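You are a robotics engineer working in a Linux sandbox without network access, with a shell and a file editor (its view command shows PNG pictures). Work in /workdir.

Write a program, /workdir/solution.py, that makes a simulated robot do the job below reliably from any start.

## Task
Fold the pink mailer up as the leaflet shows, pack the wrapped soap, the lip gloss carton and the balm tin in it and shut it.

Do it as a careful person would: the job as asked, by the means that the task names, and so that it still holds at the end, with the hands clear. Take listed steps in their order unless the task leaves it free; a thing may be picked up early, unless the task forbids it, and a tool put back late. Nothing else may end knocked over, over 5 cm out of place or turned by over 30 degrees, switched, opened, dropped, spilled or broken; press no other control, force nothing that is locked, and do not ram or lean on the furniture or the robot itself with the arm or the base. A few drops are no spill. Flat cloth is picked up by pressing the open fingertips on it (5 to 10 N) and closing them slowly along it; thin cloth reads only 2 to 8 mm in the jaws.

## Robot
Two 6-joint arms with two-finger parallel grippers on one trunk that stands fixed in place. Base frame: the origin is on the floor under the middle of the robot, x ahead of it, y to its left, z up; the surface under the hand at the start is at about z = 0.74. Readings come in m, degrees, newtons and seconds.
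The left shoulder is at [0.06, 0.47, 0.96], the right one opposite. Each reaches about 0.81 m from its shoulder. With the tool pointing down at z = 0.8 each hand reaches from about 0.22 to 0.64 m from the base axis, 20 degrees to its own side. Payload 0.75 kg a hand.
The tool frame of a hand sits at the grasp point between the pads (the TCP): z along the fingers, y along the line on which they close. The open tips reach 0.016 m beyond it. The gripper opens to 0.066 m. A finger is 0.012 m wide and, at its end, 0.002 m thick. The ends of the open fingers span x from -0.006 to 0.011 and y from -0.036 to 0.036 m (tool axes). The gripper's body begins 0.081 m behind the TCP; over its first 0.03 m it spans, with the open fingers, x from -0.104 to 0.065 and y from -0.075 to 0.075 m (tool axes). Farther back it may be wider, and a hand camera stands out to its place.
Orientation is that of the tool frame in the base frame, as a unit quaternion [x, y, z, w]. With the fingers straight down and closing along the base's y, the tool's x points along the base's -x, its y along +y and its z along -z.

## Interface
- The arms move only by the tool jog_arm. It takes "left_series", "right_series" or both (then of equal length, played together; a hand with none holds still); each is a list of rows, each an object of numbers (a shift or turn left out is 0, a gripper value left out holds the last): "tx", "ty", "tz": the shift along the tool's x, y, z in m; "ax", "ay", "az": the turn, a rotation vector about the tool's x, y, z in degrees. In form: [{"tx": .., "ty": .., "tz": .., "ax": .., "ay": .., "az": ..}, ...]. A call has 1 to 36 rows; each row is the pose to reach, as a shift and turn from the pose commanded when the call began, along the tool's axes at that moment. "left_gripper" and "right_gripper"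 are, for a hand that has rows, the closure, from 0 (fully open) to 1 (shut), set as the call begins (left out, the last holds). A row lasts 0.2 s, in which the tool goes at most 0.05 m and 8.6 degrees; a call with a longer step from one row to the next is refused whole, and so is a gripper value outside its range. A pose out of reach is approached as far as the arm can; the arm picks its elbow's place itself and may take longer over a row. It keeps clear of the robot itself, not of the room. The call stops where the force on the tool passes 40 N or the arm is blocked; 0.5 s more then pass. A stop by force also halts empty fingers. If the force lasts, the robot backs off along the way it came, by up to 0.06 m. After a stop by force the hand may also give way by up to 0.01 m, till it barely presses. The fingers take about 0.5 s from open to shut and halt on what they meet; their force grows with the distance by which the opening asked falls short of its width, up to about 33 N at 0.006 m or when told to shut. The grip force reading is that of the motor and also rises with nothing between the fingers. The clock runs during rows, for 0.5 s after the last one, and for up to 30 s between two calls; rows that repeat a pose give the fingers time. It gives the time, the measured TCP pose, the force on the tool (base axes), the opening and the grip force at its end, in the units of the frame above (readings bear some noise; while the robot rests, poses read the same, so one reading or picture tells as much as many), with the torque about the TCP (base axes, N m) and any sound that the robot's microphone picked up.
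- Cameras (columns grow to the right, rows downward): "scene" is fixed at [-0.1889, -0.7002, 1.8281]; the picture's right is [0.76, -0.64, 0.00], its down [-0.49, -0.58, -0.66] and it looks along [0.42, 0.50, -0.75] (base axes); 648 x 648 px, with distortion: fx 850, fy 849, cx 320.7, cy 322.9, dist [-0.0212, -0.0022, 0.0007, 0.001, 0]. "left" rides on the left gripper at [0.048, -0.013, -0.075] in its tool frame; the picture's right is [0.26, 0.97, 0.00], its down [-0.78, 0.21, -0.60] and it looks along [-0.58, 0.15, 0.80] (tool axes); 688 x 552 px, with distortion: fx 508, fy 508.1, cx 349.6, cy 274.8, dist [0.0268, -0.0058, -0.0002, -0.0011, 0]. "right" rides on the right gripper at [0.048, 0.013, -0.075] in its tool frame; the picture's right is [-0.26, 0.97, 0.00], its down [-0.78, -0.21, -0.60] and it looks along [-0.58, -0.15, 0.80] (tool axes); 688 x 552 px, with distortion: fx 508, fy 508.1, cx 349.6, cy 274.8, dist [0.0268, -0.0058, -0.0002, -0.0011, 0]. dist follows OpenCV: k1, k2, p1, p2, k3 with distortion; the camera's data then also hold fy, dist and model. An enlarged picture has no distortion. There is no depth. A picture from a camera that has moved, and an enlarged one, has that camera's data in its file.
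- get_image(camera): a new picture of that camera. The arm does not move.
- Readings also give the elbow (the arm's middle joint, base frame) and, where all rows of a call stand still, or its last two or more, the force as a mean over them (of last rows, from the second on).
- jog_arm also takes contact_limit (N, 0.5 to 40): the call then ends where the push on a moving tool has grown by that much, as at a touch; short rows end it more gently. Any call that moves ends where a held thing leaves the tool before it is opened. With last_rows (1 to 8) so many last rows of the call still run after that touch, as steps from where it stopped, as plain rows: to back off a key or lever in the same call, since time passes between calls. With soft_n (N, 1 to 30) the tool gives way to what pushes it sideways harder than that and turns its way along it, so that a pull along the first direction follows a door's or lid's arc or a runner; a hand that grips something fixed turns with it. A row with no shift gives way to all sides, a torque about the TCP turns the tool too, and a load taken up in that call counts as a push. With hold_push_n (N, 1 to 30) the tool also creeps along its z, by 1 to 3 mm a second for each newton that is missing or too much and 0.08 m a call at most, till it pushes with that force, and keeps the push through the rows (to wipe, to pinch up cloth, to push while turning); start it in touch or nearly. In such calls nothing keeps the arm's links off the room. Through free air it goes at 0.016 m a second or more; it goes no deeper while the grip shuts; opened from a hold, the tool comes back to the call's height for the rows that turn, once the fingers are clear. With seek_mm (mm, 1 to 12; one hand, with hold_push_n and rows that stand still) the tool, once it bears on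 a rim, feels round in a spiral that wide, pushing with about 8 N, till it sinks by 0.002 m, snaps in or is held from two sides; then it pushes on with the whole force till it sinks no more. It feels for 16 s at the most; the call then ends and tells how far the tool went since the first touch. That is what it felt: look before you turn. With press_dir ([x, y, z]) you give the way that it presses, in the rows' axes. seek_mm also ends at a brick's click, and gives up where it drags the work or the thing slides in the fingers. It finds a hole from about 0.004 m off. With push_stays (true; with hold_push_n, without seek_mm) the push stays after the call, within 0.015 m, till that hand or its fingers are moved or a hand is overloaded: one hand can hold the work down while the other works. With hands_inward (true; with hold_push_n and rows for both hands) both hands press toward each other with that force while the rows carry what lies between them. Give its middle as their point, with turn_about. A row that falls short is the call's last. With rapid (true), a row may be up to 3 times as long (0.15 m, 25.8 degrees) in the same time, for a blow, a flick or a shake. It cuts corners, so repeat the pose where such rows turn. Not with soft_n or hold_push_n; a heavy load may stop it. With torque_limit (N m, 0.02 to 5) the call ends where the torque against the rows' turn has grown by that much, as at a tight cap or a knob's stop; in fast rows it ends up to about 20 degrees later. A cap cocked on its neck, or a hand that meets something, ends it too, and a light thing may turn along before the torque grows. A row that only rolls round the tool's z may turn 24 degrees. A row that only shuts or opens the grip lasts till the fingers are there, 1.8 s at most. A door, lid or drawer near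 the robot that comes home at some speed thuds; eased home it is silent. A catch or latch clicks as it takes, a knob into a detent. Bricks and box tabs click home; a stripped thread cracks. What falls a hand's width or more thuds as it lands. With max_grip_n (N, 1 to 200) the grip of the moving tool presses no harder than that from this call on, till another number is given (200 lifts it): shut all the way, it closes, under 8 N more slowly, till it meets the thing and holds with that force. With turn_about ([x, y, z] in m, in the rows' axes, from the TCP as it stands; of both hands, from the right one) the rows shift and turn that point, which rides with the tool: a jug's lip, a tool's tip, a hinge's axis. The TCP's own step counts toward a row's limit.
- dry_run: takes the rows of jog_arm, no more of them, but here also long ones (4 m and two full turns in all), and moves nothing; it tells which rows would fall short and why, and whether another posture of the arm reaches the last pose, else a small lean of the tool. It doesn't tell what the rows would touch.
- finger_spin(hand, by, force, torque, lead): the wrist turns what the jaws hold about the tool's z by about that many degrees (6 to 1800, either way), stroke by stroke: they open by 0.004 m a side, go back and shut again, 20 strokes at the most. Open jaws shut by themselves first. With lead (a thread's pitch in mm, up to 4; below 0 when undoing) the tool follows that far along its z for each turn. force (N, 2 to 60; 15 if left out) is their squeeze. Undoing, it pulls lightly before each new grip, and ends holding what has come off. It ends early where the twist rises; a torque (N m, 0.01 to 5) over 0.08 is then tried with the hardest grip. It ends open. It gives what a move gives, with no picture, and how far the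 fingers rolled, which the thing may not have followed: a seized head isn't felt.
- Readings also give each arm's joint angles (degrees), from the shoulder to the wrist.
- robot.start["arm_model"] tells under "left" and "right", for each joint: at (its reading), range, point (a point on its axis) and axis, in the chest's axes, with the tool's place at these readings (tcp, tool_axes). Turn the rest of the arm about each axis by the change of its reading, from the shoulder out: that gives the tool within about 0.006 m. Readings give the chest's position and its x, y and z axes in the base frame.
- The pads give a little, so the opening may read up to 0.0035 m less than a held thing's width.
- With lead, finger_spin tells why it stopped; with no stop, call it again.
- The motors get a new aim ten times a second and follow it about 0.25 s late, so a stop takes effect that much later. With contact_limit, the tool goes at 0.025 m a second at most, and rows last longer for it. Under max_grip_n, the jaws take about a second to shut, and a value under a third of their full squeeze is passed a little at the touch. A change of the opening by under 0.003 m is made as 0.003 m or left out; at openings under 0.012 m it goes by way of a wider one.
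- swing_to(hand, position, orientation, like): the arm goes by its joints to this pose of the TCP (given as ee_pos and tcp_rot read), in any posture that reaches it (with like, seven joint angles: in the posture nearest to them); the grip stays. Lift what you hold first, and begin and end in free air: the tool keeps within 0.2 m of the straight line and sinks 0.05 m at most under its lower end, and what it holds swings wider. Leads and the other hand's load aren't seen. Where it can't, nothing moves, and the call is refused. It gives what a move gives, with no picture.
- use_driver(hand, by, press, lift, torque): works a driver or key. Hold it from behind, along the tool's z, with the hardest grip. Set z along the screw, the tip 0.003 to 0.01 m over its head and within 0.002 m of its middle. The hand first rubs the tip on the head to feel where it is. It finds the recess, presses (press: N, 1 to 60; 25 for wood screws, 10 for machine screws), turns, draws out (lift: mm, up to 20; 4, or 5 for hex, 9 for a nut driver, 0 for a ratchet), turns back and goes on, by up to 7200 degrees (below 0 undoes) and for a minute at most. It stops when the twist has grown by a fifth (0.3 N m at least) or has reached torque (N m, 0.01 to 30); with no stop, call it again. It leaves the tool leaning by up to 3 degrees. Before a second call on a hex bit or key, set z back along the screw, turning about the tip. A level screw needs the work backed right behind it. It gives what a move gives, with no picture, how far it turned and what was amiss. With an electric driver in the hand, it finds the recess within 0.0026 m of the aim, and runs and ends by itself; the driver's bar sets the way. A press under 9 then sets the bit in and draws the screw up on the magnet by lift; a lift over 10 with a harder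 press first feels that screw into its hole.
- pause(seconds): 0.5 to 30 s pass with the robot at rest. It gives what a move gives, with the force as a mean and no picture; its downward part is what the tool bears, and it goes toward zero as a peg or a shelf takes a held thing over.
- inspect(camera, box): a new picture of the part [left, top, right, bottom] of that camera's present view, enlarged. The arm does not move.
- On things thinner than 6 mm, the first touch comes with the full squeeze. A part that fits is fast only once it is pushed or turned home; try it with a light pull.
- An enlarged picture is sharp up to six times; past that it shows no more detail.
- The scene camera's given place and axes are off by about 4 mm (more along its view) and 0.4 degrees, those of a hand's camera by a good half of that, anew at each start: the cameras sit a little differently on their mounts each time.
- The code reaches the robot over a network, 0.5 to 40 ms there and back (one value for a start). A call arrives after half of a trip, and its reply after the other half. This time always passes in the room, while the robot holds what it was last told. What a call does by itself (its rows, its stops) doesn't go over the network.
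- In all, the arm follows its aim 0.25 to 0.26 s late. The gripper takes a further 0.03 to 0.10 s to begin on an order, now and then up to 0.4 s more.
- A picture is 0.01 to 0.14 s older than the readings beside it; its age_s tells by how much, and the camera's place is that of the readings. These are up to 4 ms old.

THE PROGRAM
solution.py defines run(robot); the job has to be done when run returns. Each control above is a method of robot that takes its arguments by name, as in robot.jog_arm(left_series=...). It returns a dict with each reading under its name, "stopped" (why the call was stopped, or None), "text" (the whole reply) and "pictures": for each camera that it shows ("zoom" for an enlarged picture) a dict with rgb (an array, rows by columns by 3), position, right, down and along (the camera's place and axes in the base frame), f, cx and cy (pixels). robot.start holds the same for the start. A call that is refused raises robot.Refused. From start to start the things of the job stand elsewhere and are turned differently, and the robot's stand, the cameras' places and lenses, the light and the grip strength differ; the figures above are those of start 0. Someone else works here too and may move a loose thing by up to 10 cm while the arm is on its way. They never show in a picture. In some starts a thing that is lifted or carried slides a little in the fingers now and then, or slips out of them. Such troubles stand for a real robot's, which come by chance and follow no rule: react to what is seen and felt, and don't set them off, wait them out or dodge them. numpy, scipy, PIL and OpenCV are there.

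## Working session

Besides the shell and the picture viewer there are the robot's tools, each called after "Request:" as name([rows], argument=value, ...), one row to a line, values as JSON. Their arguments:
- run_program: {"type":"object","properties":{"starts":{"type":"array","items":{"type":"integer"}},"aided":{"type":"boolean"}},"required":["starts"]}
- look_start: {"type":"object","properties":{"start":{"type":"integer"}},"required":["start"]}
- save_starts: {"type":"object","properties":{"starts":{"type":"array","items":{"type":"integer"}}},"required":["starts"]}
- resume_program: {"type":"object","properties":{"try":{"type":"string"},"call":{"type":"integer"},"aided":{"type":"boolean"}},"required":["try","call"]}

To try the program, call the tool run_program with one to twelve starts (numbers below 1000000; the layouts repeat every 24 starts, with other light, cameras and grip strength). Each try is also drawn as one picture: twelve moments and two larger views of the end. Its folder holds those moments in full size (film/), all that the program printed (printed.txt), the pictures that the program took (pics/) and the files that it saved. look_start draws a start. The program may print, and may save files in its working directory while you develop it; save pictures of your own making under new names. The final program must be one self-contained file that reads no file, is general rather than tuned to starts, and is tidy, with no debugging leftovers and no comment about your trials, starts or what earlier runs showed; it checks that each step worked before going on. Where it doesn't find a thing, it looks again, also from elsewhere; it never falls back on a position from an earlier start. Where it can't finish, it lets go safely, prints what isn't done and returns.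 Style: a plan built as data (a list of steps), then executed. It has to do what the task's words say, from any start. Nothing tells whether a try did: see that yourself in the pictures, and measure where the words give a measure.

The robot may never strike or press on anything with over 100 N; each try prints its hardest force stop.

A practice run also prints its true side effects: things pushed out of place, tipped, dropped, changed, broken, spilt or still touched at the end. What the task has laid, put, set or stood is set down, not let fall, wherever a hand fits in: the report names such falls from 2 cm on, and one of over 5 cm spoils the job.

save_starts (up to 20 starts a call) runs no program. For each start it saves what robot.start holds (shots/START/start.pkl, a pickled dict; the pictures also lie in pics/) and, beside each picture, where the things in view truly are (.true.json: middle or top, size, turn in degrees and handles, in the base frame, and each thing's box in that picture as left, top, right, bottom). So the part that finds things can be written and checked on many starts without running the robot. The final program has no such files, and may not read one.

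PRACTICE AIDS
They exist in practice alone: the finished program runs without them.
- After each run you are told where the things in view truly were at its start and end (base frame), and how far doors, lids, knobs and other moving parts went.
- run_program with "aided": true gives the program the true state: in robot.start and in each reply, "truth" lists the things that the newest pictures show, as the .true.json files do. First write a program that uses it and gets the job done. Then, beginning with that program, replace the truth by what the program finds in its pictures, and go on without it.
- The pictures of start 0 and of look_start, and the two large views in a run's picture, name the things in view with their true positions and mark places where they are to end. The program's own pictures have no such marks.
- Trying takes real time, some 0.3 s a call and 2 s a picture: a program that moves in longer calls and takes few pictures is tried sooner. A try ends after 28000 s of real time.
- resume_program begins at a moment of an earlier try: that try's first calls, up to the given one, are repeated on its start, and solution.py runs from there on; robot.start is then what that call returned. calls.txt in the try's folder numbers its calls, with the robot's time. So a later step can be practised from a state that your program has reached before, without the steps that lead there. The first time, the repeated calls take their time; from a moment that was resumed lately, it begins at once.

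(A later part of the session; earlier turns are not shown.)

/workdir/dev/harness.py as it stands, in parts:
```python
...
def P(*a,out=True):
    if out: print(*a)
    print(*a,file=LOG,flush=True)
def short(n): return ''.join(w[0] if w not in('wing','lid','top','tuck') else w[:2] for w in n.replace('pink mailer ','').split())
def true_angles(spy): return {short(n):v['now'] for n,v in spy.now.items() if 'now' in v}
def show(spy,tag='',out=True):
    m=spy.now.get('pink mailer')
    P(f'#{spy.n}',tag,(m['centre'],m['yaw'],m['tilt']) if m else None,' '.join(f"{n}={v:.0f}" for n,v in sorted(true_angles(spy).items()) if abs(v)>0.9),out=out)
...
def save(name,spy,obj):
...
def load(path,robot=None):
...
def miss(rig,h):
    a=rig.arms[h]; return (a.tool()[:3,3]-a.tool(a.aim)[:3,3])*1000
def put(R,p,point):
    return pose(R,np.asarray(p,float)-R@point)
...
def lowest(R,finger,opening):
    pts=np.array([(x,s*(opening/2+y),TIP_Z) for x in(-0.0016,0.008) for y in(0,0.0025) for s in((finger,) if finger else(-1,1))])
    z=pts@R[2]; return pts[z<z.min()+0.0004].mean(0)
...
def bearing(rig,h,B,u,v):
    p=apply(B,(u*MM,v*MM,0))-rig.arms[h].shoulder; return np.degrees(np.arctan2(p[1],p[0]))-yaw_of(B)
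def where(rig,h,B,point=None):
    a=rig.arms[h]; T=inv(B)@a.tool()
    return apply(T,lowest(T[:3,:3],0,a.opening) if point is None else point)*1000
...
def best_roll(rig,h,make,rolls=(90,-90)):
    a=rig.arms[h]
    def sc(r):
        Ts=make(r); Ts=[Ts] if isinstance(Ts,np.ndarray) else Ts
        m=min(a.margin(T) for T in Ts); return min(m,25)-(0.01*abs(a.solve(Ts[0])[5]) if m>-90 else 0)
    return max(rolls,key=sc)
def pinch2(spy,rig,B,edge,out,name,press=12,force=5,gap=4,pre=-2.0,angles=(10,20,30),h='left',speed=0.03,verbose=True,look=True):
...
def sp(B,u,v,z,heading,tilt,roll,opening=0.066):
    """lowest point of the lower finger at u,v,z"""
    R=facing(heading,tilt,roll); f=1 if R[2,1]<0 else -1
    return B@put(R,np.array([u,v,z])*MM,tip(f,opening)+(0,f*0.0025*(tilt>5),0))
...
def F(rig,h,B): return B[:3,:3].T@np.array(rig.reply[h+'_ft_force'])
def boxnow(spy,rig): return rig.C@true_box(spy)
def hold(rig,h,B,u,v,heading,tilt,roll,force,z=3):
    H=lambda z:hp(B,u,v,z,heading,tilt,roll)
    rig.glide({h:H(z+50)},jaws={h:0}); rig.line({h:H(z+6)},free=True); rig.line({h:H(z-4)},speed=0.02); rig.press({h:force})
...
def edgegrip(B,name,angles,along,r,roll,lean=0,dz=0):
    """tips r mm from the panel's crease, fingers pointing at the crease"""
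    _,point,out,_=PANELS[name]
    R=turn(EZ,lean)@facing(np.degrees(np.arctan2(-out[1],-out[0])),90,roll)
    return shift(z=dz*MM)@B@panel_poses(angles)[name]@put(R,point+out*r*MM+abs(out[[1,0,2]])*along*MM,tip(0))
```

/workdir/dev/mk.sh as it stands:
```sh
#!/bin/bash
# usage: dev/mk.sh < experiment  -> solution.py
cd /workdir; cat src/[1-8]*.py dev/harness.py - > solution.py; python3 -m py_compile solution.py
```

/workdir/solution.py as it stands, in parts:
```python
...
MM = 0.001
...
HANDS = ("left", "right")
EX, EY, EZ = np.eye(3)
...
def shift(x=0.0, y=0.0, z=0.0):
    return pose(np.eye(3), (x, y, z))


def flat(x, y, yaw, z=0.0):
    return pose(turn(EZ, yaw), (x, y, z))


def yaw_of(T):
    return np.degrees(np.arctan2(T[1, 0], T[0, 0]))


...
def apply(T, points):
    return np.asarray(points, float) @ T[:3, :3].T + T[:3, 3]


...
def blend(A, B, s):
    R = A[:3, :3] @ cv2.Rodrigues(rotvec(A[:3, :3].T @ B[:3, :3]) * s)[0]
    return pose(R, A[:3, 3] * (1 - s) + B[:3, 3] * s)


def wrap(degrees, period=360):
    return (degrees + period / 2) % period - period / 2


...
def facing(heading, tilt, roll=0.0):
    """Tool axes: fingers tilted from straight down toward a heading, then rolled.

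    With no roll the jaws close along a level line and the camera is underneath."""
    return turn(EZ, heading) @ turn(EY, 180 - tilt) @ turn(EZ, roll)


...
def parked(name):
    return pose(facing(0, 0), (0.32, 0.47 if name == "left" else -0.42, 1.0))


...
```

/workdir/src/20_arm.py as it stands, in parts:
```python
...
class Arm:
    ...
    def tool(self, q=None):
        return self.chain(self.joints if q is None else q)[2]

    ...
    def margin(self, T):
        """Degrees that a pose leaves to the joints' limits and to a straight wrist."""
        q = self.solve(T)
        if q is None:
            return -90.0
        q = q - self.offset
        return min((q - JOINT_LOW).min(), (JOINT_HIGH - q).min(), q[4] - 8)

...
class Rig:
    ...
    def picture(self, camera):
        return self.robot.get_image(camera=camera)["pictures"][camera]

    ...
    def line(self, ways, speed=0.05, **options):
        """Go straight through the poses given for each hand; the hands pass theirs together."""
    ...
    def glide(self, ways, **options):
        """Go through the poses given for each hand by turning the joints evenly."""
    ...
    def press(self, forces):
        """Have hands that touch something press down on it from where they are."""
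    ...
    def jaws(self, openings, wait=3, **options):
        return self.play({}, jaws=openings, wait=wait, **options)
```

```bash
cd /workdir; python3 - <<'E'
import pickle
s=pickle.load(open('shots/9/start.pkl','rb'))
for j in s['arm_model']['left']['joints'] if 'joints' in s['arm_model']['left'] else s['arm_model']['left']: print(j if not isinstance(j,dict) else j['range'])
E
sed -i 's/^JOINT_LOW = .*/JOINT_LOW = np.array([-172, -100, 16, -165, -100, -162.0])/; s/^JOINT_HIGH = .*/JOINT_HIGH = np.array([172, 67.5, 172, 165, 122, 162.0])/' src/20_arm.py
cat >> dev/harness.py <<'E'
def natural(rig,h,p,tilt,rolls=(0,),dh=0):
    """world tool axes heading along the arm's bearing"""
    a=rig.arms[h]; b=np.degrees(np.arctan2(*(np.asarray(p)-a.shoulder)[1::-1]))
    return facing(b+dh,tilt,rolls[0])
def drag(spy,rig,B,goal,spots={'left':(-118,90),'right':(125,0)},N=13):
    n=int(max(abs(wrap(yaw_of(goal)-yaw_of(B)))/20,np.linalg.norm(goal[:2,3]-B[:2,3])/0.08))+1
    Bs=[blend(B,goal,k/(n*4)) for k in range(n*4+1)]
    pts={h:[apply(b,np.array([*spots[h],3])*MM) for b in Bs] for h in HANDS}
    def H(h,p,dz=0):
        R=natural(rig,h,p,tilt[h]); return put(R,p+(0,0,dz*MM),lowest(R,0,0))
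    tilt={}
    for h in HANDS:
        for t in (0,10,20,30,38,45,50):
            tilt[h]=t
            if min(rig.arms[h].margin(H(h,p,dz)) for p in pts[h] for dz in(0,50))>15: break
    P('tilt',tilt)
    rig.glide({h:H(h,pts[h][0],50) for h in HANDS},jaws={h:0 for h in HANDS}); rig.line({h:H(h,pts[h][0],7) for h in HANDS},free=True)
    rig.line({h:H(h,pts[h][0],-4) for h in HANDS},speed=0.02)
    dz={h:where(rig,h,B)[2]-3 for h in HANDS}; rig.press({h:N for h in HANDS}); P('dz',dz)
    for k in range(n):
        for h in HANDS:
            d=pts[h][4*k+4]-pts[h][4*k]; rig.arms[h].push=-EZ*N+0.35*N*d/(np.linalg.norm(d)+0.004)
        rig.line({h:[H(h,p,dz[h]) for p in pts[h][4*k+1:4*k+5]] for h in HANDS},speed=0.04); show(spy,f"drag {miss(rig,'left')} {miss(rig,'right')} {F(rig,'left',B)} {F(rig,'right',B)}")
    for h in HANDS: rig.arms[h].push=np.zeros(3)
    rig.line({h:shift(z=0.07)@rig.arms[h].tool() for h in HANDS})
E
dev/mk.sh <<'E'
def run(robot):
    spy,rig=load('023_start9/ck_a.pkl',robot); rig.picture('scene'); B=boxnow(spy,rig)
    drag(spy,rig,B,flat(0.365,0.165,-30,B[2,3])); rig.glide({'right':parked('right')}); rig.picture('scene'); B=boxnow(spy,rig); show(spy,'dragged'); rig.B=B; save('drag',spy,rig)
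    B=pinch2(spy,rig,B,(-136,192),180,'llwi',angles=(10,20,30,40),press=18,force=9,gap=4)
    rig.picture('scene'); show(spy,'end'); save('wing',spy,rig)
E
sed -i "s/w\[0\] if w not in('wing','lid','top','tuck') else w\[:2\]/w[0] if w not in('wing','top','tuck') else w[:2]/" dev/harness.py solution.py
```

```text
at
range
point
axis
slides
tcp
tool_axes
```

Request:
resume_program(try="023_start9", call=49, aided=true)

```text
start 9: the program ran to its end; ended at 142 s after 28 calls; force stops 0; side effects: none; picture: runs/027_start9/film.png
truly, at the start (base frame, m): pink mailer middle [0.357, 0.155, 0.741], turned -78.0 degrees; wrapped soap middle [0.314, -0.269, 0.755], turned 53.0 degrees; pink mailer inside top [0.361, 0.156, 0.743], turned -78.0 degrees; lip gloss carton middle [0.381, -0.32, 0.755], turned 53.0 degrees; balm tin middle [0.445, -0.369, 0.754], turned 53.0 degrees; project board middle [0.381, -0.32, 0.743], turned 53.0 degrees; pink mailer right front ear middle [0.294, 0.023, 0.741], turned to -0.0 degrees (shut 90.0, open 0.0); pink mailer front wall middle [0.269, 0.136, 0.741], turned to 0.0 degrees (shut 90.0, open 0.0); pink mailer right outer wall middle [0.384, 0.033, 0.741], turned to -0.0 degrees (shut 90.0, open 0.0); pink mailer right wall top middle [0.391, -0.001, 0.741], turned to 0.0 degrees (shut 90.0, open 0.0); pink mailer right inner wall middle [0.398, -0.034, 0.741], turned to 0.0 degrees (shut 90.0, open 0.0); pink mailer right back ear middle [0.469, 0.061, 0.741], turned to 0.0 degrees (shut 90.0, open 0.0); pink mailer back wall middle [0.446, 0.174, 0.741], turned to -0.0 degrees (shut 90.0, open 0.0); pink mailer left front ear middle [0.245, 0.25, 0.741], turned to -0.0 degrees (shut 90.0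, open 0.0); pink mailer left outer wall middle [0.331, 0.277, 0.741], turned to -0.0 degrees (shut 90.0, open 0.0); pink mailer left wall top middle [0.323, 0.312, 0.741], turned to 0.0 degrees (shut 90.0, open 0.0)
truly, at the end (base frame, m): pink mailer middle [0.373, 0.184, 0.742], turned -46.0 degrees; wrapped soap middle [0.314, -0.269, 0.755], turned 53.0 degrees; pink mailer inside top [0.376, 0.187, 0.743], turned -46.0 degrees; lip gloss carton middle [0.381, -0.32, 0.755], turned 53.0 degrees; balm tin middle [0.445, -0.369, 0.754], turned 53.0 degrees; pink mailer left lid wing middle [0.429, 0.385, 0.748], turned to 17.3 degrees (shut 90.0, open 0.0); pink mailer lid middle [0.502, 0.31, 0.741], turned to 0.0 degrees (shut 90.0, open 0.0); pink mailer left back ear middle [0.356, 0.33, 0.742], turned to 0.2 degrees (shut 90.0, open 0.0); pink mailer tuck flap middle [0.563, 0.369, 0.742], turned to 0.1 degrees (shut 90.0, open 0.0); pink mailer back wall middle [0.438, 0.248, 0.742], turned to -0.0 degrees (shut 90.0, open 0.0); pink mailer left outer wall middle [0.286, 0.274, 0.742], turned to 0.0 degrees (shut 90.0, open 0.0); pink mailer right lid wing middle [0.576, 0.235, 0.742], turned to 0.0 degrees (shut 90.0, open 0.0); pink mailer left wall top middle [0.261, 0.299, 0.742], turned to 0.1 degrees (shut 90.0, open 0.0); pink mailer left inner wall middle [0.238, 0.323, 0.742], turned to -0.0 degrees (shut 90.0, open 0.0); pink mailer right back ear middle [0.518, 0.164, 0.742], turned to 0.0 degrees (shut 90.0, open 0.0); project board middle [0.381, -0.32, 0.743], turned 53.0 degrees
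truly, parts that move: pink mailer right front ear turns from 90 (shut) to 0 (open) degrees: -0 at the start, -0 to 9.7 on the way, 9.7 at the end; pink mailer front wall turns from 90 (shut) to 0 (open) degrees: 0 at the start, 0 to 0 on the way, 0 at the end; pink mailer right outer wall turns from 90 (shut) to 0 (open) degrees: -0 at the start, -0 to -0 on the way, -0 at the end; pink mailer right wall top turns from 90 (shut) to 0 (open) degrees: 0 at the start, 0 to 0.1 on the way, 0.1 at the end; pink mailer right inner wall turns from 90 (shut) to 0 (open) degrees: 0 at the start, 0 to 0 on the way, -0 at the end; pink mailer right back ear turns from 90 (shut) to 0 (open) degrees: 0 at the start, 0 to 0 on the way, 0 at the end; pink mailer back wall turns from 90 (shut) to 0 (open) degrees: -0 at the start, -0 to -0 on the way, -0 at the end; pink mailer left front ear turns from 90 (shut) to 0 (open) degrees: -0 at the start, -0 to -0 on the way, 0 at the end
tilt {'left': 0, 'right': 50}
dz {'left': np.float64(0.3955698034477573), 'right': np.float64(1.3506836095385735)}
#55 drag [-0.1  1.  -0.1] [ 6.2 -5.1 -0.6] [9.9 9.4 0.1] [  2.6 -12.6  14.3] ([0.375, 0.194, 0.742], -48.0, 0) rfe=10
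#56 drag [-0.1  0.3 -0.1] [ 2.9 -3.6 -0.6] [ 9.4  7.7 -0.1] [  3.2 -12.7  14.8] ([0.371, 0.186, 0.742], -45.0, 0) rfe=10
#59 dragged ([0.37, 0.186, 0.742], -45.0, 0) 
CK drag 59
relook 43 [-2.6  0.9  0.7] [-0.2 -0.4 -0.2]
relook 45 [ 0.2 -0.2  2.7] [-0.4 -0.6 -0. ]
down [-62.8   3.5] [3.1 1.2] 21.5 0.0659 0.2 0.0 [0.37, 0.186]
pinch [-57.2   2.9] [0.1 1.4] 19.0 0.0573 6.6 0.0 [0.371, 0.187]
10 [-57.3   3.3] [-1.5 13.1] 19.4 0.0566 7.2 12.5 [0.371, 0.187]
20 [-57.4   3.8] [-4.8 22.8] 19.2 0.056 7.0 23.3 [0.371, 0.187]
30 [-56.9   4.2] [-9.5 31.5] 19.2 0.0547 6.3 33.7 [0.371, 0.187]
40 [-54.4   4.9] [-15.6  38.2] 19.5 0.0512 7.3 42.4 [0.371, 0.186]
#76 up ([0.373, 0.184, 0.742], -46.0, 0) llwi=17
#77 end ([0.373, 0.184, 0.742], -46.0, 0) llwi=17
CK wing 77
```

```bash
cd /workdir; python3 - <<'E'
import pickle
s=pickle.load(open('shots/9/start.pkl','rb')); print(s['arm_model']['left']['range'])
E
dev/mk.sh <<'E'
def run(robot):
    spy,rig=load('027_start9/ck_wing.pkl',robot); B=boxnow(spy,rig); h='left'; L=rig.arms[h]
    def st(tag): show(spy,f'{tag} {miss(rig,h)} {L.opening} {F(rig,h,B)} R{F(rig,"right",B)}')
    hold(rig,'right',B,10,-5,bearing(rig,'right',B,10,-5),47,0,20); P('hold',where(rig,'right',B))
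    W='left lid wing'
    roll=best_roll(rig,h,lambda r:[edgegrip(B,W,{W:38,'back wall':t},192,30,r) for t in(0,20,40)]); P(roll,[L.margin(edgegrip(B,W,{W:38,'back wall':t},192,30,roll)) for t in(0,20,40)])
    S=lambda u,z,op=0.03:sp(B,u,192,z,0,52,roll,op)
    rig.glide({h:S(-150,60)},jaws={h:0.03}); rig.line({h:S(-150,3)},free=True); rig.line({h:S(-114,4)}); st('under')
    G=lambda t:edgegrip(B,W,{W:38,'back wall':t},192,32,roll)
    rig.line({h:G(0)},jaws={h:0},wait=2); st('grip')
    for t in (10,20,30,40): rig.line({h:G(t)},speed=0.06); st(t)
    rig.line({h:[G(t) for t in (30,20,14)]},speed=0.06); rig.jaws({h:0.04}); st('open')
    rig.line({h:G(14)@shift(z=-0.05)}); st('out'); rig.picture('scene'); save('wingout',spy,rig)
    A=true_angles(spy); B=boxnow(spy,rig)
    def LG(t,lid=0,r=93,roll=90): return edgegrip(B,'lid',{'back wall':t,'lid':lid},0,r,roll)
    roll=best_roll(rig,h,lambda r:[LG(t,0,93,r) for t in(30,90,140)]); P(roll,[L.margin(LG(t,0,93,roll)) for t in(20,30,90,140)])
    t=A['bw']+2
    rig.glide({h:[shift(z=0.08)@G(14)@shift(z=-0.05),shift(z=0.06)@LG(t,15,200,roll),LG(t,10,190,roll)]},jaws={h:0.066}); rig.line({h:LG(t,10,95,roll)}); st('tuck')
    rig.jaws({h:0}); st('grip')
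    for a,b in ((t,30),(30,60),(60,90)): rig.line({h:[LG(x,0,95,roll) for x in np.linspace(a,b,4)[1:]]},speed=0.08); st(b)
    save('up90',spy,rig)
E
```

```text
[[-175.0, 175.0], [-104.0, 70.0], [0.0, 0.0], [2.0, 178.0], [-175.0, 175.0], [-105.0, 126.0], [-175.0, 175.0]]
```

Request:
resume_program(try="027_start9", call=77, aided=true)

```text
start 9: the program crashed; ended at 171 s after 16 calls; force stops 0; side effects: gift is still touched; picture: runs/028_start9/film.png
truly, at the start (base frame, m): pink mailer middle [0.357, 0.155, 0.741], turned -78.0 degrees; wrapped soap middle [0.314, -0.269, 0.755], turned 53.0 degrees; pink mailer inside top [0.361, 0.156, 0.743], turned -78.0 degrees; lip gloss carton middle [0.381, -0.32, 0.755], turned 53.0 degrees; balm tin middle [0.445, -0.369, 0.754], turned 53.0 degrees; project board middle [0.381, -0.32, 0.743], turned 53.0 degrees; pink mailer right front ear middle [0.294, 0.023, 0.741], turned to -0.0 degrees (shut 90.0, open 0.0); pink mailer front wall middle [0.269, 0.136, 0.741], turned to 0.0 degrees (shut 90.0, open 0.0); pink mailer right outer wall middle [0.384, 0.033, 0.741], turned to -0.0 degrees (shut 90.0, open 0.0); pink mailer right wall top middle [0.391, -0.001, 0.741], turned to 0.0 degrees (shut 90.0, open 0.0); pink mailer right inner wall middle [0.398, -0.034, 0.741], turned to 0.0 degrees (shut 90.0, open 0.0); pink mailer right back ear middle [0.469, 0.061, 0.741], turned to 0.0 degrees (shut 90.0, open 0.0); pink mailer back wall middle [0.446, 0.174, 0.741], turned to -0.0 degrees (shut 90.0, open 0.0); pink mailer left front ear middle [0.245, 0.25, 0.741], turned to -0.0 degrees (shut 90.0, open 0.0); pink mailer left outer wall middle [0.331, 0.277, 0.741],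 turned to -0.0 degrees (shut 90.0, open 0.0); pink mailer left wall top middle [0.323, 0.312, 0.741], turned to 0.0 degrees (shut 90.0, open 0.0)
truly, at the end (base frame, m): pink mailer middle [0.371, 0.185, 0.741], turned -44.0 degrees; wrapped soap middle [0.314, -0.269, 0.755], turned 53.0 degrees; pink mailer inside top [0.374, 0.188, 0.743], turned -44.0 degrees; lip gloss carton middle [0.381, -0.32, 0.755], turned 53.0 degrees; balm tin middle [0.445, -0.369, 0.754], turned 53.0 degrees; pink mailer left lid wing middle [0.418, 0.383, 0.776], turned to 18.8 degrees (shut 90.0, open 0.0); pink mailer front wall middle [0.308, 0.12, 0.742], turned to 0.0 degrees (shut 90.0, open 0.0); pink mailer back wall middle [0.433, 0.25, 0.748], turned to 12.8 degrees (shut 90.0, open 0.0); pink mailer right outer wall middle [0.461, 0.098, 0.742], turned to 0.0 degrees (shut 90.0, open 0.0); pink mailer right front ear middle [0.392, 0.04, 0.746], turned to 9.7 degrees (shut 90.0, open 0.0); pink mailer left back ear middle [0.349, 0.329, 0.748], turned to 0.2 degrees (shut 90.0, open 0.0); pink mailer left outer wall middle [0.281, 0.272, 0.742], turned to 0.0 degrees (shut 90.0, open 0.0); pink mailer right back ear middle [0.516, 0.168, 0.748], turned to 0.0 degrees (shut 90.0, open 0.0); pink mailer right wall top middle [0.486, 0.074, 0.742], turned to 0.1 degrees (shut 90.0, open 0.0); pink mailer left front ear middle [0.225, 0.202, 0.742], turned to 0.0 degrees (shut 90.0, open 0.0); pink mailer lid middle [0.493, 0.312, 0.769], turned to 0.5 degrees (shut 90.0, open 0.0)
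truly, parts that move: pink mailer right front ear turns from 90 (shut) to 0 (open) degrees: -0 at the start, -0 to 9.7 on the way, 9.7 at the end; pink mailer front wall turns from 90 (shut) to 0 (open) degrees: 0 at the start, 0 to 0 on the way, 0 at the end; pink mailer right outer wall turns from 90 (shut) to 0 (open) degrees: -0 at the start, -0 to -0 on the way, 0 at the end; pink mailer right wall top turns from 90 (shut) to 0 (open) degrees: 0 at the start, 0 to 0.1 on the way, 0.1 at the end; pink mailer right inner wall turns from 90 (shut) to 0 (open) degrees: 0 at the start, 0 to 0 on the way, -0 at the end; pink mailer right back ear turns from 90 (shut) to 0 (open) degrees: 0 at the start, 0 to 0 on the way, 0 at the end; pink mailer back wall turns from 90 (shut) to 0 (open) degrees: -0 at the start, -0 to 38.1 on the way, 12.8 at the end; pink mailer left front ear turns from 90 (shut) to 0 (open) degrees: -0 at the start, -0 to -0 on the way, 0 at the end
hold [ 7.8 -5.4  3.9]
-90 [np.float64(34.550789988448514), np.float64(23.43942005677448), np.float64(-5.968882695539577)]
#84 under [ 0.3  1.  -0.1] 0.0301 [-6.6 -4.8  7. ] R[-0.7  3.2 19. ] ([0.373, 0.184, 0.741], -46.0, 0) llwi=21 rfe=10
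#85 grip [ 0.2 -2.1 -0.6] 0.0019 [  9.8   5.3 -15. ] R[ 0.6  2.6 18.9] ([0.372, 0.185, 0.741], -45.0, 0) bw=3 l=-1 llwi=37 rfe=10
#86 10 [-1.4 -1.3 -2.3] 0.0019 [  7.2   5.9 -17.1] R[ 0.3  3.7 18.9] ([0.372, 0.185, 0.741], -45.0, 0) bw=11 l=1 llwi=37 rfe=10
#87 20 [-1.9 -1.  -2.7] 0.0019 [  8.9   6.9 -14.8] R[-0.4  3.  18.7] ([0.371, 0.185, 0.741], -44.0, 0) bw=20 l=3 llwi=37 rfe=10
#88 30 [-1.4 -0.7 -3.4] 0.0019 [  9.2   7.3 -14.4] R[ 0.2  1.8 19.4] ([0.371, 0.185, 0.741], -44.0, 0) bw=28 l=4 llwi=37 rfe=10
#89 40 [-1.8 -1.2 -2. ] 0.0019 [  6.7   5.6 -12.9] R[-0.6  3.  19.7] ([0.371, 0.185, 0.741], -44.0, 0) bw=38 l=5 llwi=36 rfe=10
#91 open [-0.2  0.9 -1.9] 0.04 [-3.1 -6.2  7.6] R[ 0.   1.5 18.8] ([0.371, 0.185, 0.741], -44.0, 0) bw=13 llwi=19 rfe=10
#92 out [ 0.3 -0.2 -0.6] 0.04 [  4.5   7.3 -12.4] R[ 0.5  1.6 19.7] ([0.371, 0.185, 0.741], -44.0, 0) bw=13 llwi=19 rfe=10
CK wingout 93
-90 [np.float64(-18.054884385941378), np.float64(1.8928849943720252), np.float64(48.66183452572503), np.float64(28.967774063787083)]
Traceback (most recent call last):
  File "solution.py", line 894, in run
    rig.glide({h:[shift(z=0.08)@G(14)@shift(z=-0.05),shift(z=0.06)@LG(t,15,200,roll),LG(t,10,190,roll)]},jaws={h:0.066}); rig.line({h:LG(t,10,95,roll)}); st('tuck')
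    ~~~~~~~~~^^^^^^^^^^^^^^^^^^^^^^^^^^^^^^^^^^^^^^^^^^^^^^^^^^^^^^^^^^^^^^^^^^^^^^^^^^^^^^^^^^^^^^^^^^^^^^^^^^^^^^^^^^^
  File "solution.py", line 332, in glide
    to = {name: self.reach(name, way[min(k, len(way) - 1)]) for name, way in ways.items()}
                ~~~~~~~~~~^^^^^^^^^^^^^^^^^^^^^^^^^^^^^^^^^
  File "solution.py", line 308, in reach
    raise Trouble(f"a pose is out of the {name} hand's reach")
<run_path>.Trouble: a pose is out of the left hand's reach
```

```bash
cd /workdir; ls; ls src dev runs | head -100; wc -l src/* dev/*.py; cat dev/mk.sh
```

```text
__pycache__
dev
out
pics
runs
shots
solution.py
src
start0
dev:
base0.py
coll.py
harness.py
lib.py
mk.sh
mont.py
plot.py
rect.py
vis0.py

runs:
003_start4
004_start2
005_start4
006_start4
007_start4
008_start6
009_start9
010_start1
010_start9
011_start9
012_start9
013_start9
014_start9
015_start9
016_start9
017_start9
018_start9
019_start9
020_start9
021_start9
022_start1
022_start14
022_start9
023_start9
024_start9
025_start9
026_start9
027_start9
028_start9

src:
10_geometry.py
20_arm.py
30_camera.py
40_blank.py
45_mailer.py
50_survey.py
   90 src/10_geometry.py
  284 src/20_arm.py
   90 src/30_camera.py
  125 src/40_blank.py
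   46 src/45_mailer.py
   56 src/50_survey.py
  121 dev/base0.py
   50 dev/coll.py
  185 dev/harness.py
   13 dev/lib.py
   12 dev/mont.py
   18 dev/plot.py
   19 dev/rect.py
   66 dev/vis0.py
 1175 total
#!/bin/bash
# usage: dev/mk.sh < experiment  -> solution.py
cd /workdir; cat src/[1-8]*.py dev/harness.py - > solution.py; python3 -m py_compile solution.py
```

```bash
cd /workdir; cat src/10_geometry.py src/20_arm.py
```

```text
import cv2
import numpy as np
from scipy import ndimage
from scipy.optimize import least_squares
from scipy.spatial.transform import Rotation

# Lengths are in metres and angles in degrees unless a name says otherwise.
MM = 0.001
TABLE = 0.74
HANDS = ("left", "right")
EX, EY, EZ = np.eye(3)


class Trouble(Exception):
    """A step that could not be done."""


# ---------------------------------------------------------------- geometry

def unit(v):
    v = np.asarray(v, float)
    return v / np.linalg.norm(v)


def turn(axis, degrees):
    return cv2.Rodrigues(np.asarray(axis, float) * np.radians(degrees))[0]


def pose(R, p=(0, 0, 0)):
    T = np.eye(4)
    T[:3, :3], T[:3, 3] = R, p
    return T


def shift(x=0.0, y=0.0, z=0.0):
    return pose(np.eye(3), (x, y, z))


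def flat(x, y, yaw, z=0.0):
    return pose(turn(EZ, yaw), (x, y, z))


def yaw_of(T):
    return np.degrees(np.arctan2(T[1, 0], T[0, 0]))


def inv(T):
    return pose(T[:3, :3].T, -T[:3, :3].T @ T[:3, 3])


def apply(T, points):
    return np.asarray(points, float) @ T[:3, :3].T + T[:3, 3]


def twist(x):
    """The pose of a shift (m) and a rotation vector (radians)."""
    return pose(cv2.Rodrigues(np.array(x[3:6], float))[0], x[:3])


def rotvec(R):
    return Rotation.from_matrix(R[:3, :3]).as_rotvec()


def apart(A, B):
    """Distance and angle between two poses."""
    cosine = (np.trace(A[:3, :3].T @ B[:3, :3]) - 1) / 2
    return np.linalg.norm(A[:3, 3] - B[:3, 3]), np.degrees(np.arccos(np.clip(cosine, -1, 1)))


def blend(A, B, s):
    R = A[:3, :3] @ cv2.Rodrigues(rotvec(A[:3, :3].T @ B[:3, :3]) * s)[0]
    return pose(R, A[:3, 3] * (1 - s) + B[:3, 3] * s)


def wrap(degrees, period=360):
    return (degrees + period / 2) % period - period / 2


def soften(r):
    """Residuals under a Cauchy loss."""
    return np.sign(r) * np.sqrt(np.log1p(r * r))


def facing(heading, tilt, roll=0.0):
    """Tool axes: fingers tilted from straight down toward a heading, then rolled.

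    With no roll the jaws close along a level line and the camera is underneath."""
    return turn(EZ, heading) @ turn(EY, 180 - tilt) @ turn(EZ, roll)


# ---------------------------------------------------------------- one arm

UPPER_ARM, FOREARM, WRIST_TO_TCP, ELBOW_BEND = 0.3059, 0.3, 0.1997, 11.23
JOINT_LOW = np.array([-172, -100, 16, -165, -100, -162.0])
JOINT_HIGH = np.array([172, 67.5, 172, 165, 122, 162.0])
JOINT_FRICTION = np.array([0.15, 0.57, 0.4, 0.13, 0.25, 0.1])    # degrees of lag
JOINT_DRAG = np.array([0.0, 0.09, 0.0, 0.0, 0.0, 0.0])           # more lag, per N m of weight
JOINT_SAG = np.array([0.0, 0.215, 0.12, 0.4, 0.4, 0.0])          # degrees per N m of weight
JOINT_GIVE = np.array([0.4, 0.19, 0.15, 0.6, 0.6, 2.0])          # degrees per N m of push
FULL_OPENING = 0.066
TIP_X, TIP_Z = 0.0032, 0.0159


def tip(finger=0, opening=FULL_OPENING):
    """The end of a finger (-1 or 1 along the tool's y; 0 is between them), in tool axes."""
    return np.array([TIP_X, finger * opening / 2, TIP_Z])


class Arm:
    """Kinematics of an arm, with what has been learnt of its offsets and friction."""

    push = np.zeros(3)                     # the force that the fingertips are to press with

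    def __init__(self, name):
        self.name = name
        self.sense = -1 if name == "left" else 1
        self.shoulder = np.array([0.06, -0.47 * self.sense, 0.96])
        self.offset = np.zeros(6)          # true joint angles less their readings
        self.camera = np.eye(4)            # the camera's true pose in the tool frame
        self.bias = np.zeros((2, 6))       # lag that the model misses, going down and up
        self.lead = np.zeros(6)            # the way that each joint was last driven
        self.joints = self.aim = self.command = None
        self.opening = FULL_OPENING

    def chain(self, q):
        """The joints' axes, points on them and the tool's pose."""
        R1 = turn(EZ, self.sense * q[0])
        elbow = self.shoulder + R1 @ turn(EY, q[1] + ELBOW_BEND)[:, 2] * UPPER_ARM
        R2 = R1 @ turn(EY, q[1] + q[2])
        wrist = elbow + R2[:, 2] * FOREARM
        R3 = R2 @ turn(EZ, self.sense * q[3])
        R = R3 @ turn(EY, q[4]) @ turn(EZ, self.sense * q[5])
        axes = np.array([self.sense * EZ, R1[:, 1], R1[:, 1],
                         self.sense * R2[:, 2], R3[:, 1], self.sense * R[:, 2]])
        points = np.array([self.shoulder, self.shoulder, elbow, wrist, wrist, wrist])
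        return axes, points, pose(R, wrist + R[:, 2] * WRIST_TO_TCP)

    def tool(self, q=None):
        return self.chain(self.joints if q is None else q)[2]

    def jacobian(self, q):
        """Shift of the TCP for a degree of each joint."""
        axes, points, T = self.chain(q)
        return np.cross(axes, T[:3, 3] - points).T * np.radians(1)

    def solve(self, T):
        """Joint angles for a tool pose, or None where it is out of reach."""
        w = T[:3, 3] - WRIST_TO_TCP * T[:3, 2] - self.shoulder
        d = np.linalg.norm(w)
        if not 0.05 < d < UPPER_ARM + FOREARM:
            return None
        heading = np.degrees(np.arctan2(w[1], w[0]))
        bend = np.degrees(np.arccos((d * d - UPPER_ARM ** 2 - FOREARM ** 2) / (2 * UPPER_ARM * FOREARM)))
        lean = np.degrees(np.arctan2(np.hypot(w[0], w[1]), w[2])
                          - np.arccos((d * d + UPPER_ARM ** 2 - FOREARM ** 2) / (2 * UPPER_ARM * d)))
        R = (turn(EZ, heading) @ turn(EY, lean + bend)).T @ T[:3, :3]
        roll, pitch, spin = np.degrees([np.arctan2(R[1, 2], R[0, 2]), np.arccos(np.clip(R[2, 2], -1, 1)),
                                        np.arctan2(R[2, 1], -R[2, 0])])
        return np.array([self.sense * heading, lean - ELBOW_BEND, bend + ELBOW_BEND,
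                         self.sense * roll, pitch, self.sense * spin])

    def margin(self, T):
        """Degrees that a pose leaves to the joints' limits and to a straight wrist."""
        q = self.solve(T)
        if q is None:
            return -90.0
        q = q - self.offset
        return min((q - JOINT_LOW).min(), (JOINT_HIGH - q).min(), q[4] - 8)

    def weight_torque(self, q):
        axes, points, T = self.chain(q)
        masses = ((0.79, 0.3 * points[1] + 0.7 * points[2], 1), (0.73, (points[2] + points[3]) / 2, 2),
                  (0.115, points[3] + 0.04 * T[:3, 2], 4), (0.6, apply(T, (-0.015, 0, -0.1)), 5))
        torque = np.zeros(6)
        for mass, centre, last in masses:
            lever = centre - points[:last + 1]
            torque[:last + 1] += 9.81 * mass * (lever[:, 0] * axes[:last + 1, 1] - lever[:, 1] * axes[:last + 1, 0])
        return torque

    def order(self, q, lead):
        """The pose to command for the joints to come to rest at q when driven the ways of lead."""
        up = (lead + 1) / 2
        weight = self.weight_torque(q)
        lag = JOINT_SAG * weight - (JOINT_FRICTION + JOINT_DRAG * abs(weight)) * lead
        lag += self.bias[0] * (1 - up) + self.bias[1] * up - JOINT_GIVE * np.degrees(self.jacobian(q).T @ self.push)
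        return self.tool(q - self.offset - lag)

    def read(self, reply):
        """Take the joints from a reply, refined by the finer reading of the TCP."""
        q = np.array(reply[self.name + "_joint angles"], float)[[0, 1, 3, 4, 5, 6]]
        J = self.jacobian(q)
        miss = np.array(reply[self.name + "_ee_pos"]) - self.tool(q)[:3, 3]
        q += J.T @ np.linalg.solve(J @ J.T + np.eye(3) * (0.12 * MM / 0.05) ** 2, miss)
        self.joints = q + self.offset
        self.opening = reply[self.name + "_opening"]

    def rest(self):
        """The robot holds the arm where it is read."""
        self.command = self.tool(self.joints - self.offset)
        self.aim, self.lead, self.push = self.joints.copy(), np.zeros(6), np.zeros(3)

    def learn(self, moved):
        """Take up the lag seen after a move through free air."""
        for j in np.flatnonzero((abs(self.lead) > 0.99) & moved):
            self.bias[int(self.lead[j] > 0), j] += np.clip(0.85 * (self.joints[j] - self.aim[j]), -0.5, 0.5)
        self.bias = np.clip(self.bias, -0.8, 0.8)


# ---------------------------------------------------------------- both arms

class Rig:
    """Moves both arms along paths of true tool poses."""

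    def __init__(self, robot):
        self.robot = robot
        self.arms = {name: Arm(name) for name in HANDS}
        self.note(robot.start)
        for arm in self.arms.values():
            arm.rest()
            arm.camera = inv(arm.command) @ camera_pose(robot.start["pictures"][arm.name])

    def note(self, reply):
        self.reply = reply
        for arm in self.arms.values():
            arm.read(reply)

    def anchor(self, names=HANDS):
        """Make the commanded poses known."""
        for arm in (self.arms[name] for name in names):
            self.note(self.robot.swing_to(
                hand=arm.name, position=arm.command[:3, 3].tolist(),
                orientation=Rotation.from_matrix(arm.command[:3, :3]).as_quat().tolist()))

    def picture(self, camera):
        return self.robot.get_image(camera=camera)["pictures"][camera]

    def send(self, orders, jaws, **options):
        """Play commanded poses; tell whether they ran to their end."""
        count = len(next(iter(orders.values())))
        for first in range(0, count, 36):
            call = dict(options)
            for name, poses in orders.items():
                steps = [inv(self.arms[name].command) @ T for T in poses[first:first + 36]]
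                call[name + "_series"] = [
                    dict(zip(("tx", "ty", "tz", "ax", "ay", "az"), [*S[:3, 3].tolist(), *np.degrees(rotvec(S)).tolist()]))
                    for S in steps]
                if name in jaws:
                    call[name + "_gripper"] = float(np.clip(1 - jaws[name] / FULL_OPENING, 0, 1))
            self.note(self.robot.jog_arm(**call))
            if self.reply["stopped"] and "commanded pose is now the measured" in self.reply["stopped"]:
                self.recover(HANDS)
                return False
            for name, poses in orders.items():
                self.arms[name].command = poses[first:first + 36][-1]
            if "out of reach" in self.reply["text"]:
                self.recover(orders)
                return False
        return True

    def recover(self, names):
        """After a stop, take up from where the hands are."""
        for arm in (self.arms[name] for name in names):
            arm.rest()
            arm.command = arm.order(arm.aim, arm.lead)
        try:
            self.anchor(names)
        except self.robot.Refused:
            for name in names:
                self.arms[name].rest()

    def play(self, tracks, jaws=None, wait=0, free=False, **options):
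        """Follow rows of true joint angles, leading each joint by its friction."""
        jaws = jaws or {}
        arms = [self.arms[name] for name in set(tracks) | set(jaws)]
        count = max([len(rows) for rows in tracks.values()] + [1])
        before = {arm.name: arm.joints.copy() for arm in arms}
        orders = {arm.name: [arm.command] for arm in arms}
        for k in range(count):
            goals, leads = {}, {}
            for arm in arms:
                rows = tracks.get(arm.name, [arm.aim])
                goals[arm] = rows[min(k, len(rows) - 1)]
                leads[arm] = np.clip(arm.lead + (goals[arm] - arm.aim) / 0.04, -1, 1)
            if any(abs(leads[arm] - arm.lead)[1:3].max() > 1 for arm in arms):
                self.extend(orders, {arm.name: arm.order(arm.aim, leads[arm]) for arm in arms})
            for arm in arms:
                arm.bias *= np.exp(-abs(goals[arm] - arm.aim) / 25)
                arm.aim, arm.lead = goals[arm], leads[arm]
            self.extend(orders, {arm.name: arm.order(arm.aim, arm.lead) for arm in arms})
        done = self.send({name: poses[1:] + poses[-1:] * wait for name, poses in orders.items()}, jaws, **options)
        if done and free:
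            for arm in arms:
                arm.learn(abs(arm.joints - before[arm.name]) > 0.15)
        return done

    @staticmethod
    def extend(orders, poses):
        """Add one pose for each hand, in as many rows as the longest step needs."""
        gaps = [apart(orders[name][-1], T) for name, T in poses.items()]
        count = int(max(max(d / 0.047, a / 8.0) for d, a in gaps)) + 1
        for name, T in poses.items():
            last = orders[name][-1]
            orders[name] += [blend(last, T, (k + 1) / count) for k in range(count)]

    def reach(self, name, T):
        q = self.arms[name].solve(T)
        if q is None:
            raise Trouble(f"a pose is out of the {name} hand's reach")
        return q

    def line(self, ways, speed=0.05, **options):
        """Go straight through the poses given for each hand; the hands pass theirs together."""
        ways = {name: [way] if isinstance(way, np.ndarray) else list(way) for name, way in ways.items()}
        at = {name: self.arms[name].tool(self.arms[name].aim) for name in ways}
        tracks = {name: [] for name in ways}
        for k in range(max(map(len, ways.values()))):
            to = {name: way[min(k, len(way) - 1)] for name, way in ways.items()}
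            longest = max(max(d, a * 0.0015) for d, a in (apart(at[name], to[name]) for name in ways))
            count = int(longest / (0.2 * speed) + 0.8) or 1
            for name in ways:
                tracks[name] += [self.reach(name, blend(at[name], to[name], (i + 1) / count)) for i in range(count)]
            at = to
        return self.play(tracks, **options)

    def glide(self, ways, **options):
        """Go through the poses given for each hand by turning the joints evenly."""
        ways = {name: [way] if isinstance(way, np.ndarray) else list(way) for name, way in ways.items()}
        at = {name: self.arms[name].aim for name in ways}
        tracks = {name: [] for name in ways}
        legs = max(map(len, ways.values()))
        for k in range(legs):
            to = {name: self.reach(name, way[min(k, len(way) - 1)]) for name, way in ways.items()}
            count = int(max((abs(to[name] - at[name]) / (3.5, 3.5, 4.5, 6, 6, 7)).max() for name in ways)) + 1
            shares = list((np.arange(count) + 1) / count)
            if k == legs - 1:
                shares[-1:] = [1 - 0.4 / count, 1 - 0.1 / count, 1]
            for name in ways:
                tracks[name] += [at[name] + (to[name] - at[name]) * s for s in shares]
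            at = to
        return self.play(tracks, **{"free": True, **options})

    def settle(self, *names, within=0.6 * MM):
        """Correct hands that stand in free air until they are where they were sent."""
        for _ in range(4):
            orders = {}
            for arm in (self.arms[name] for name in names):
                miss, J = arm.aim - arm.joints, arm.jacobian(arm.aim)
                if np.linalg.norm(J @ miss) > within:
                    wrong = np.linalg.norm(J, axis=0) * abs(miss) > within / 3
                    arm.lead[wrong] = np.sign(miss[wrong])
                    orders[arm.name] = wrong
            if not orders:
                return
            self.play({name: [self.arms[name].aim] for name in orders})
            for name, wrong in orders.items():
                self.arms[name].learn(wrong)

    def press(self, forces):
        """Have hands that touch something press down on it from where they are."""
        orders = {}
        for name, force in forces.items():
            arm = self.arms[name]
            first, start = arm.push, arm.tool(arm.aim)
            start[2, 3] = arm.tool()[2, 3]
            arm.aim, orders[name] = self.reach(name, start), []
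            for share in (0.25, 0.5, 0.75, 1, 1):
                arm.push = first * (1 - share) - EZ * force * share
                orders[name].append(arm.order(arm.aim, arm.lead))
        return self.send(orders, {})

    def jaws(self, openings, wait=3, **options):
        return self.play({}, jaws=openings, wait=wait, **options)
```

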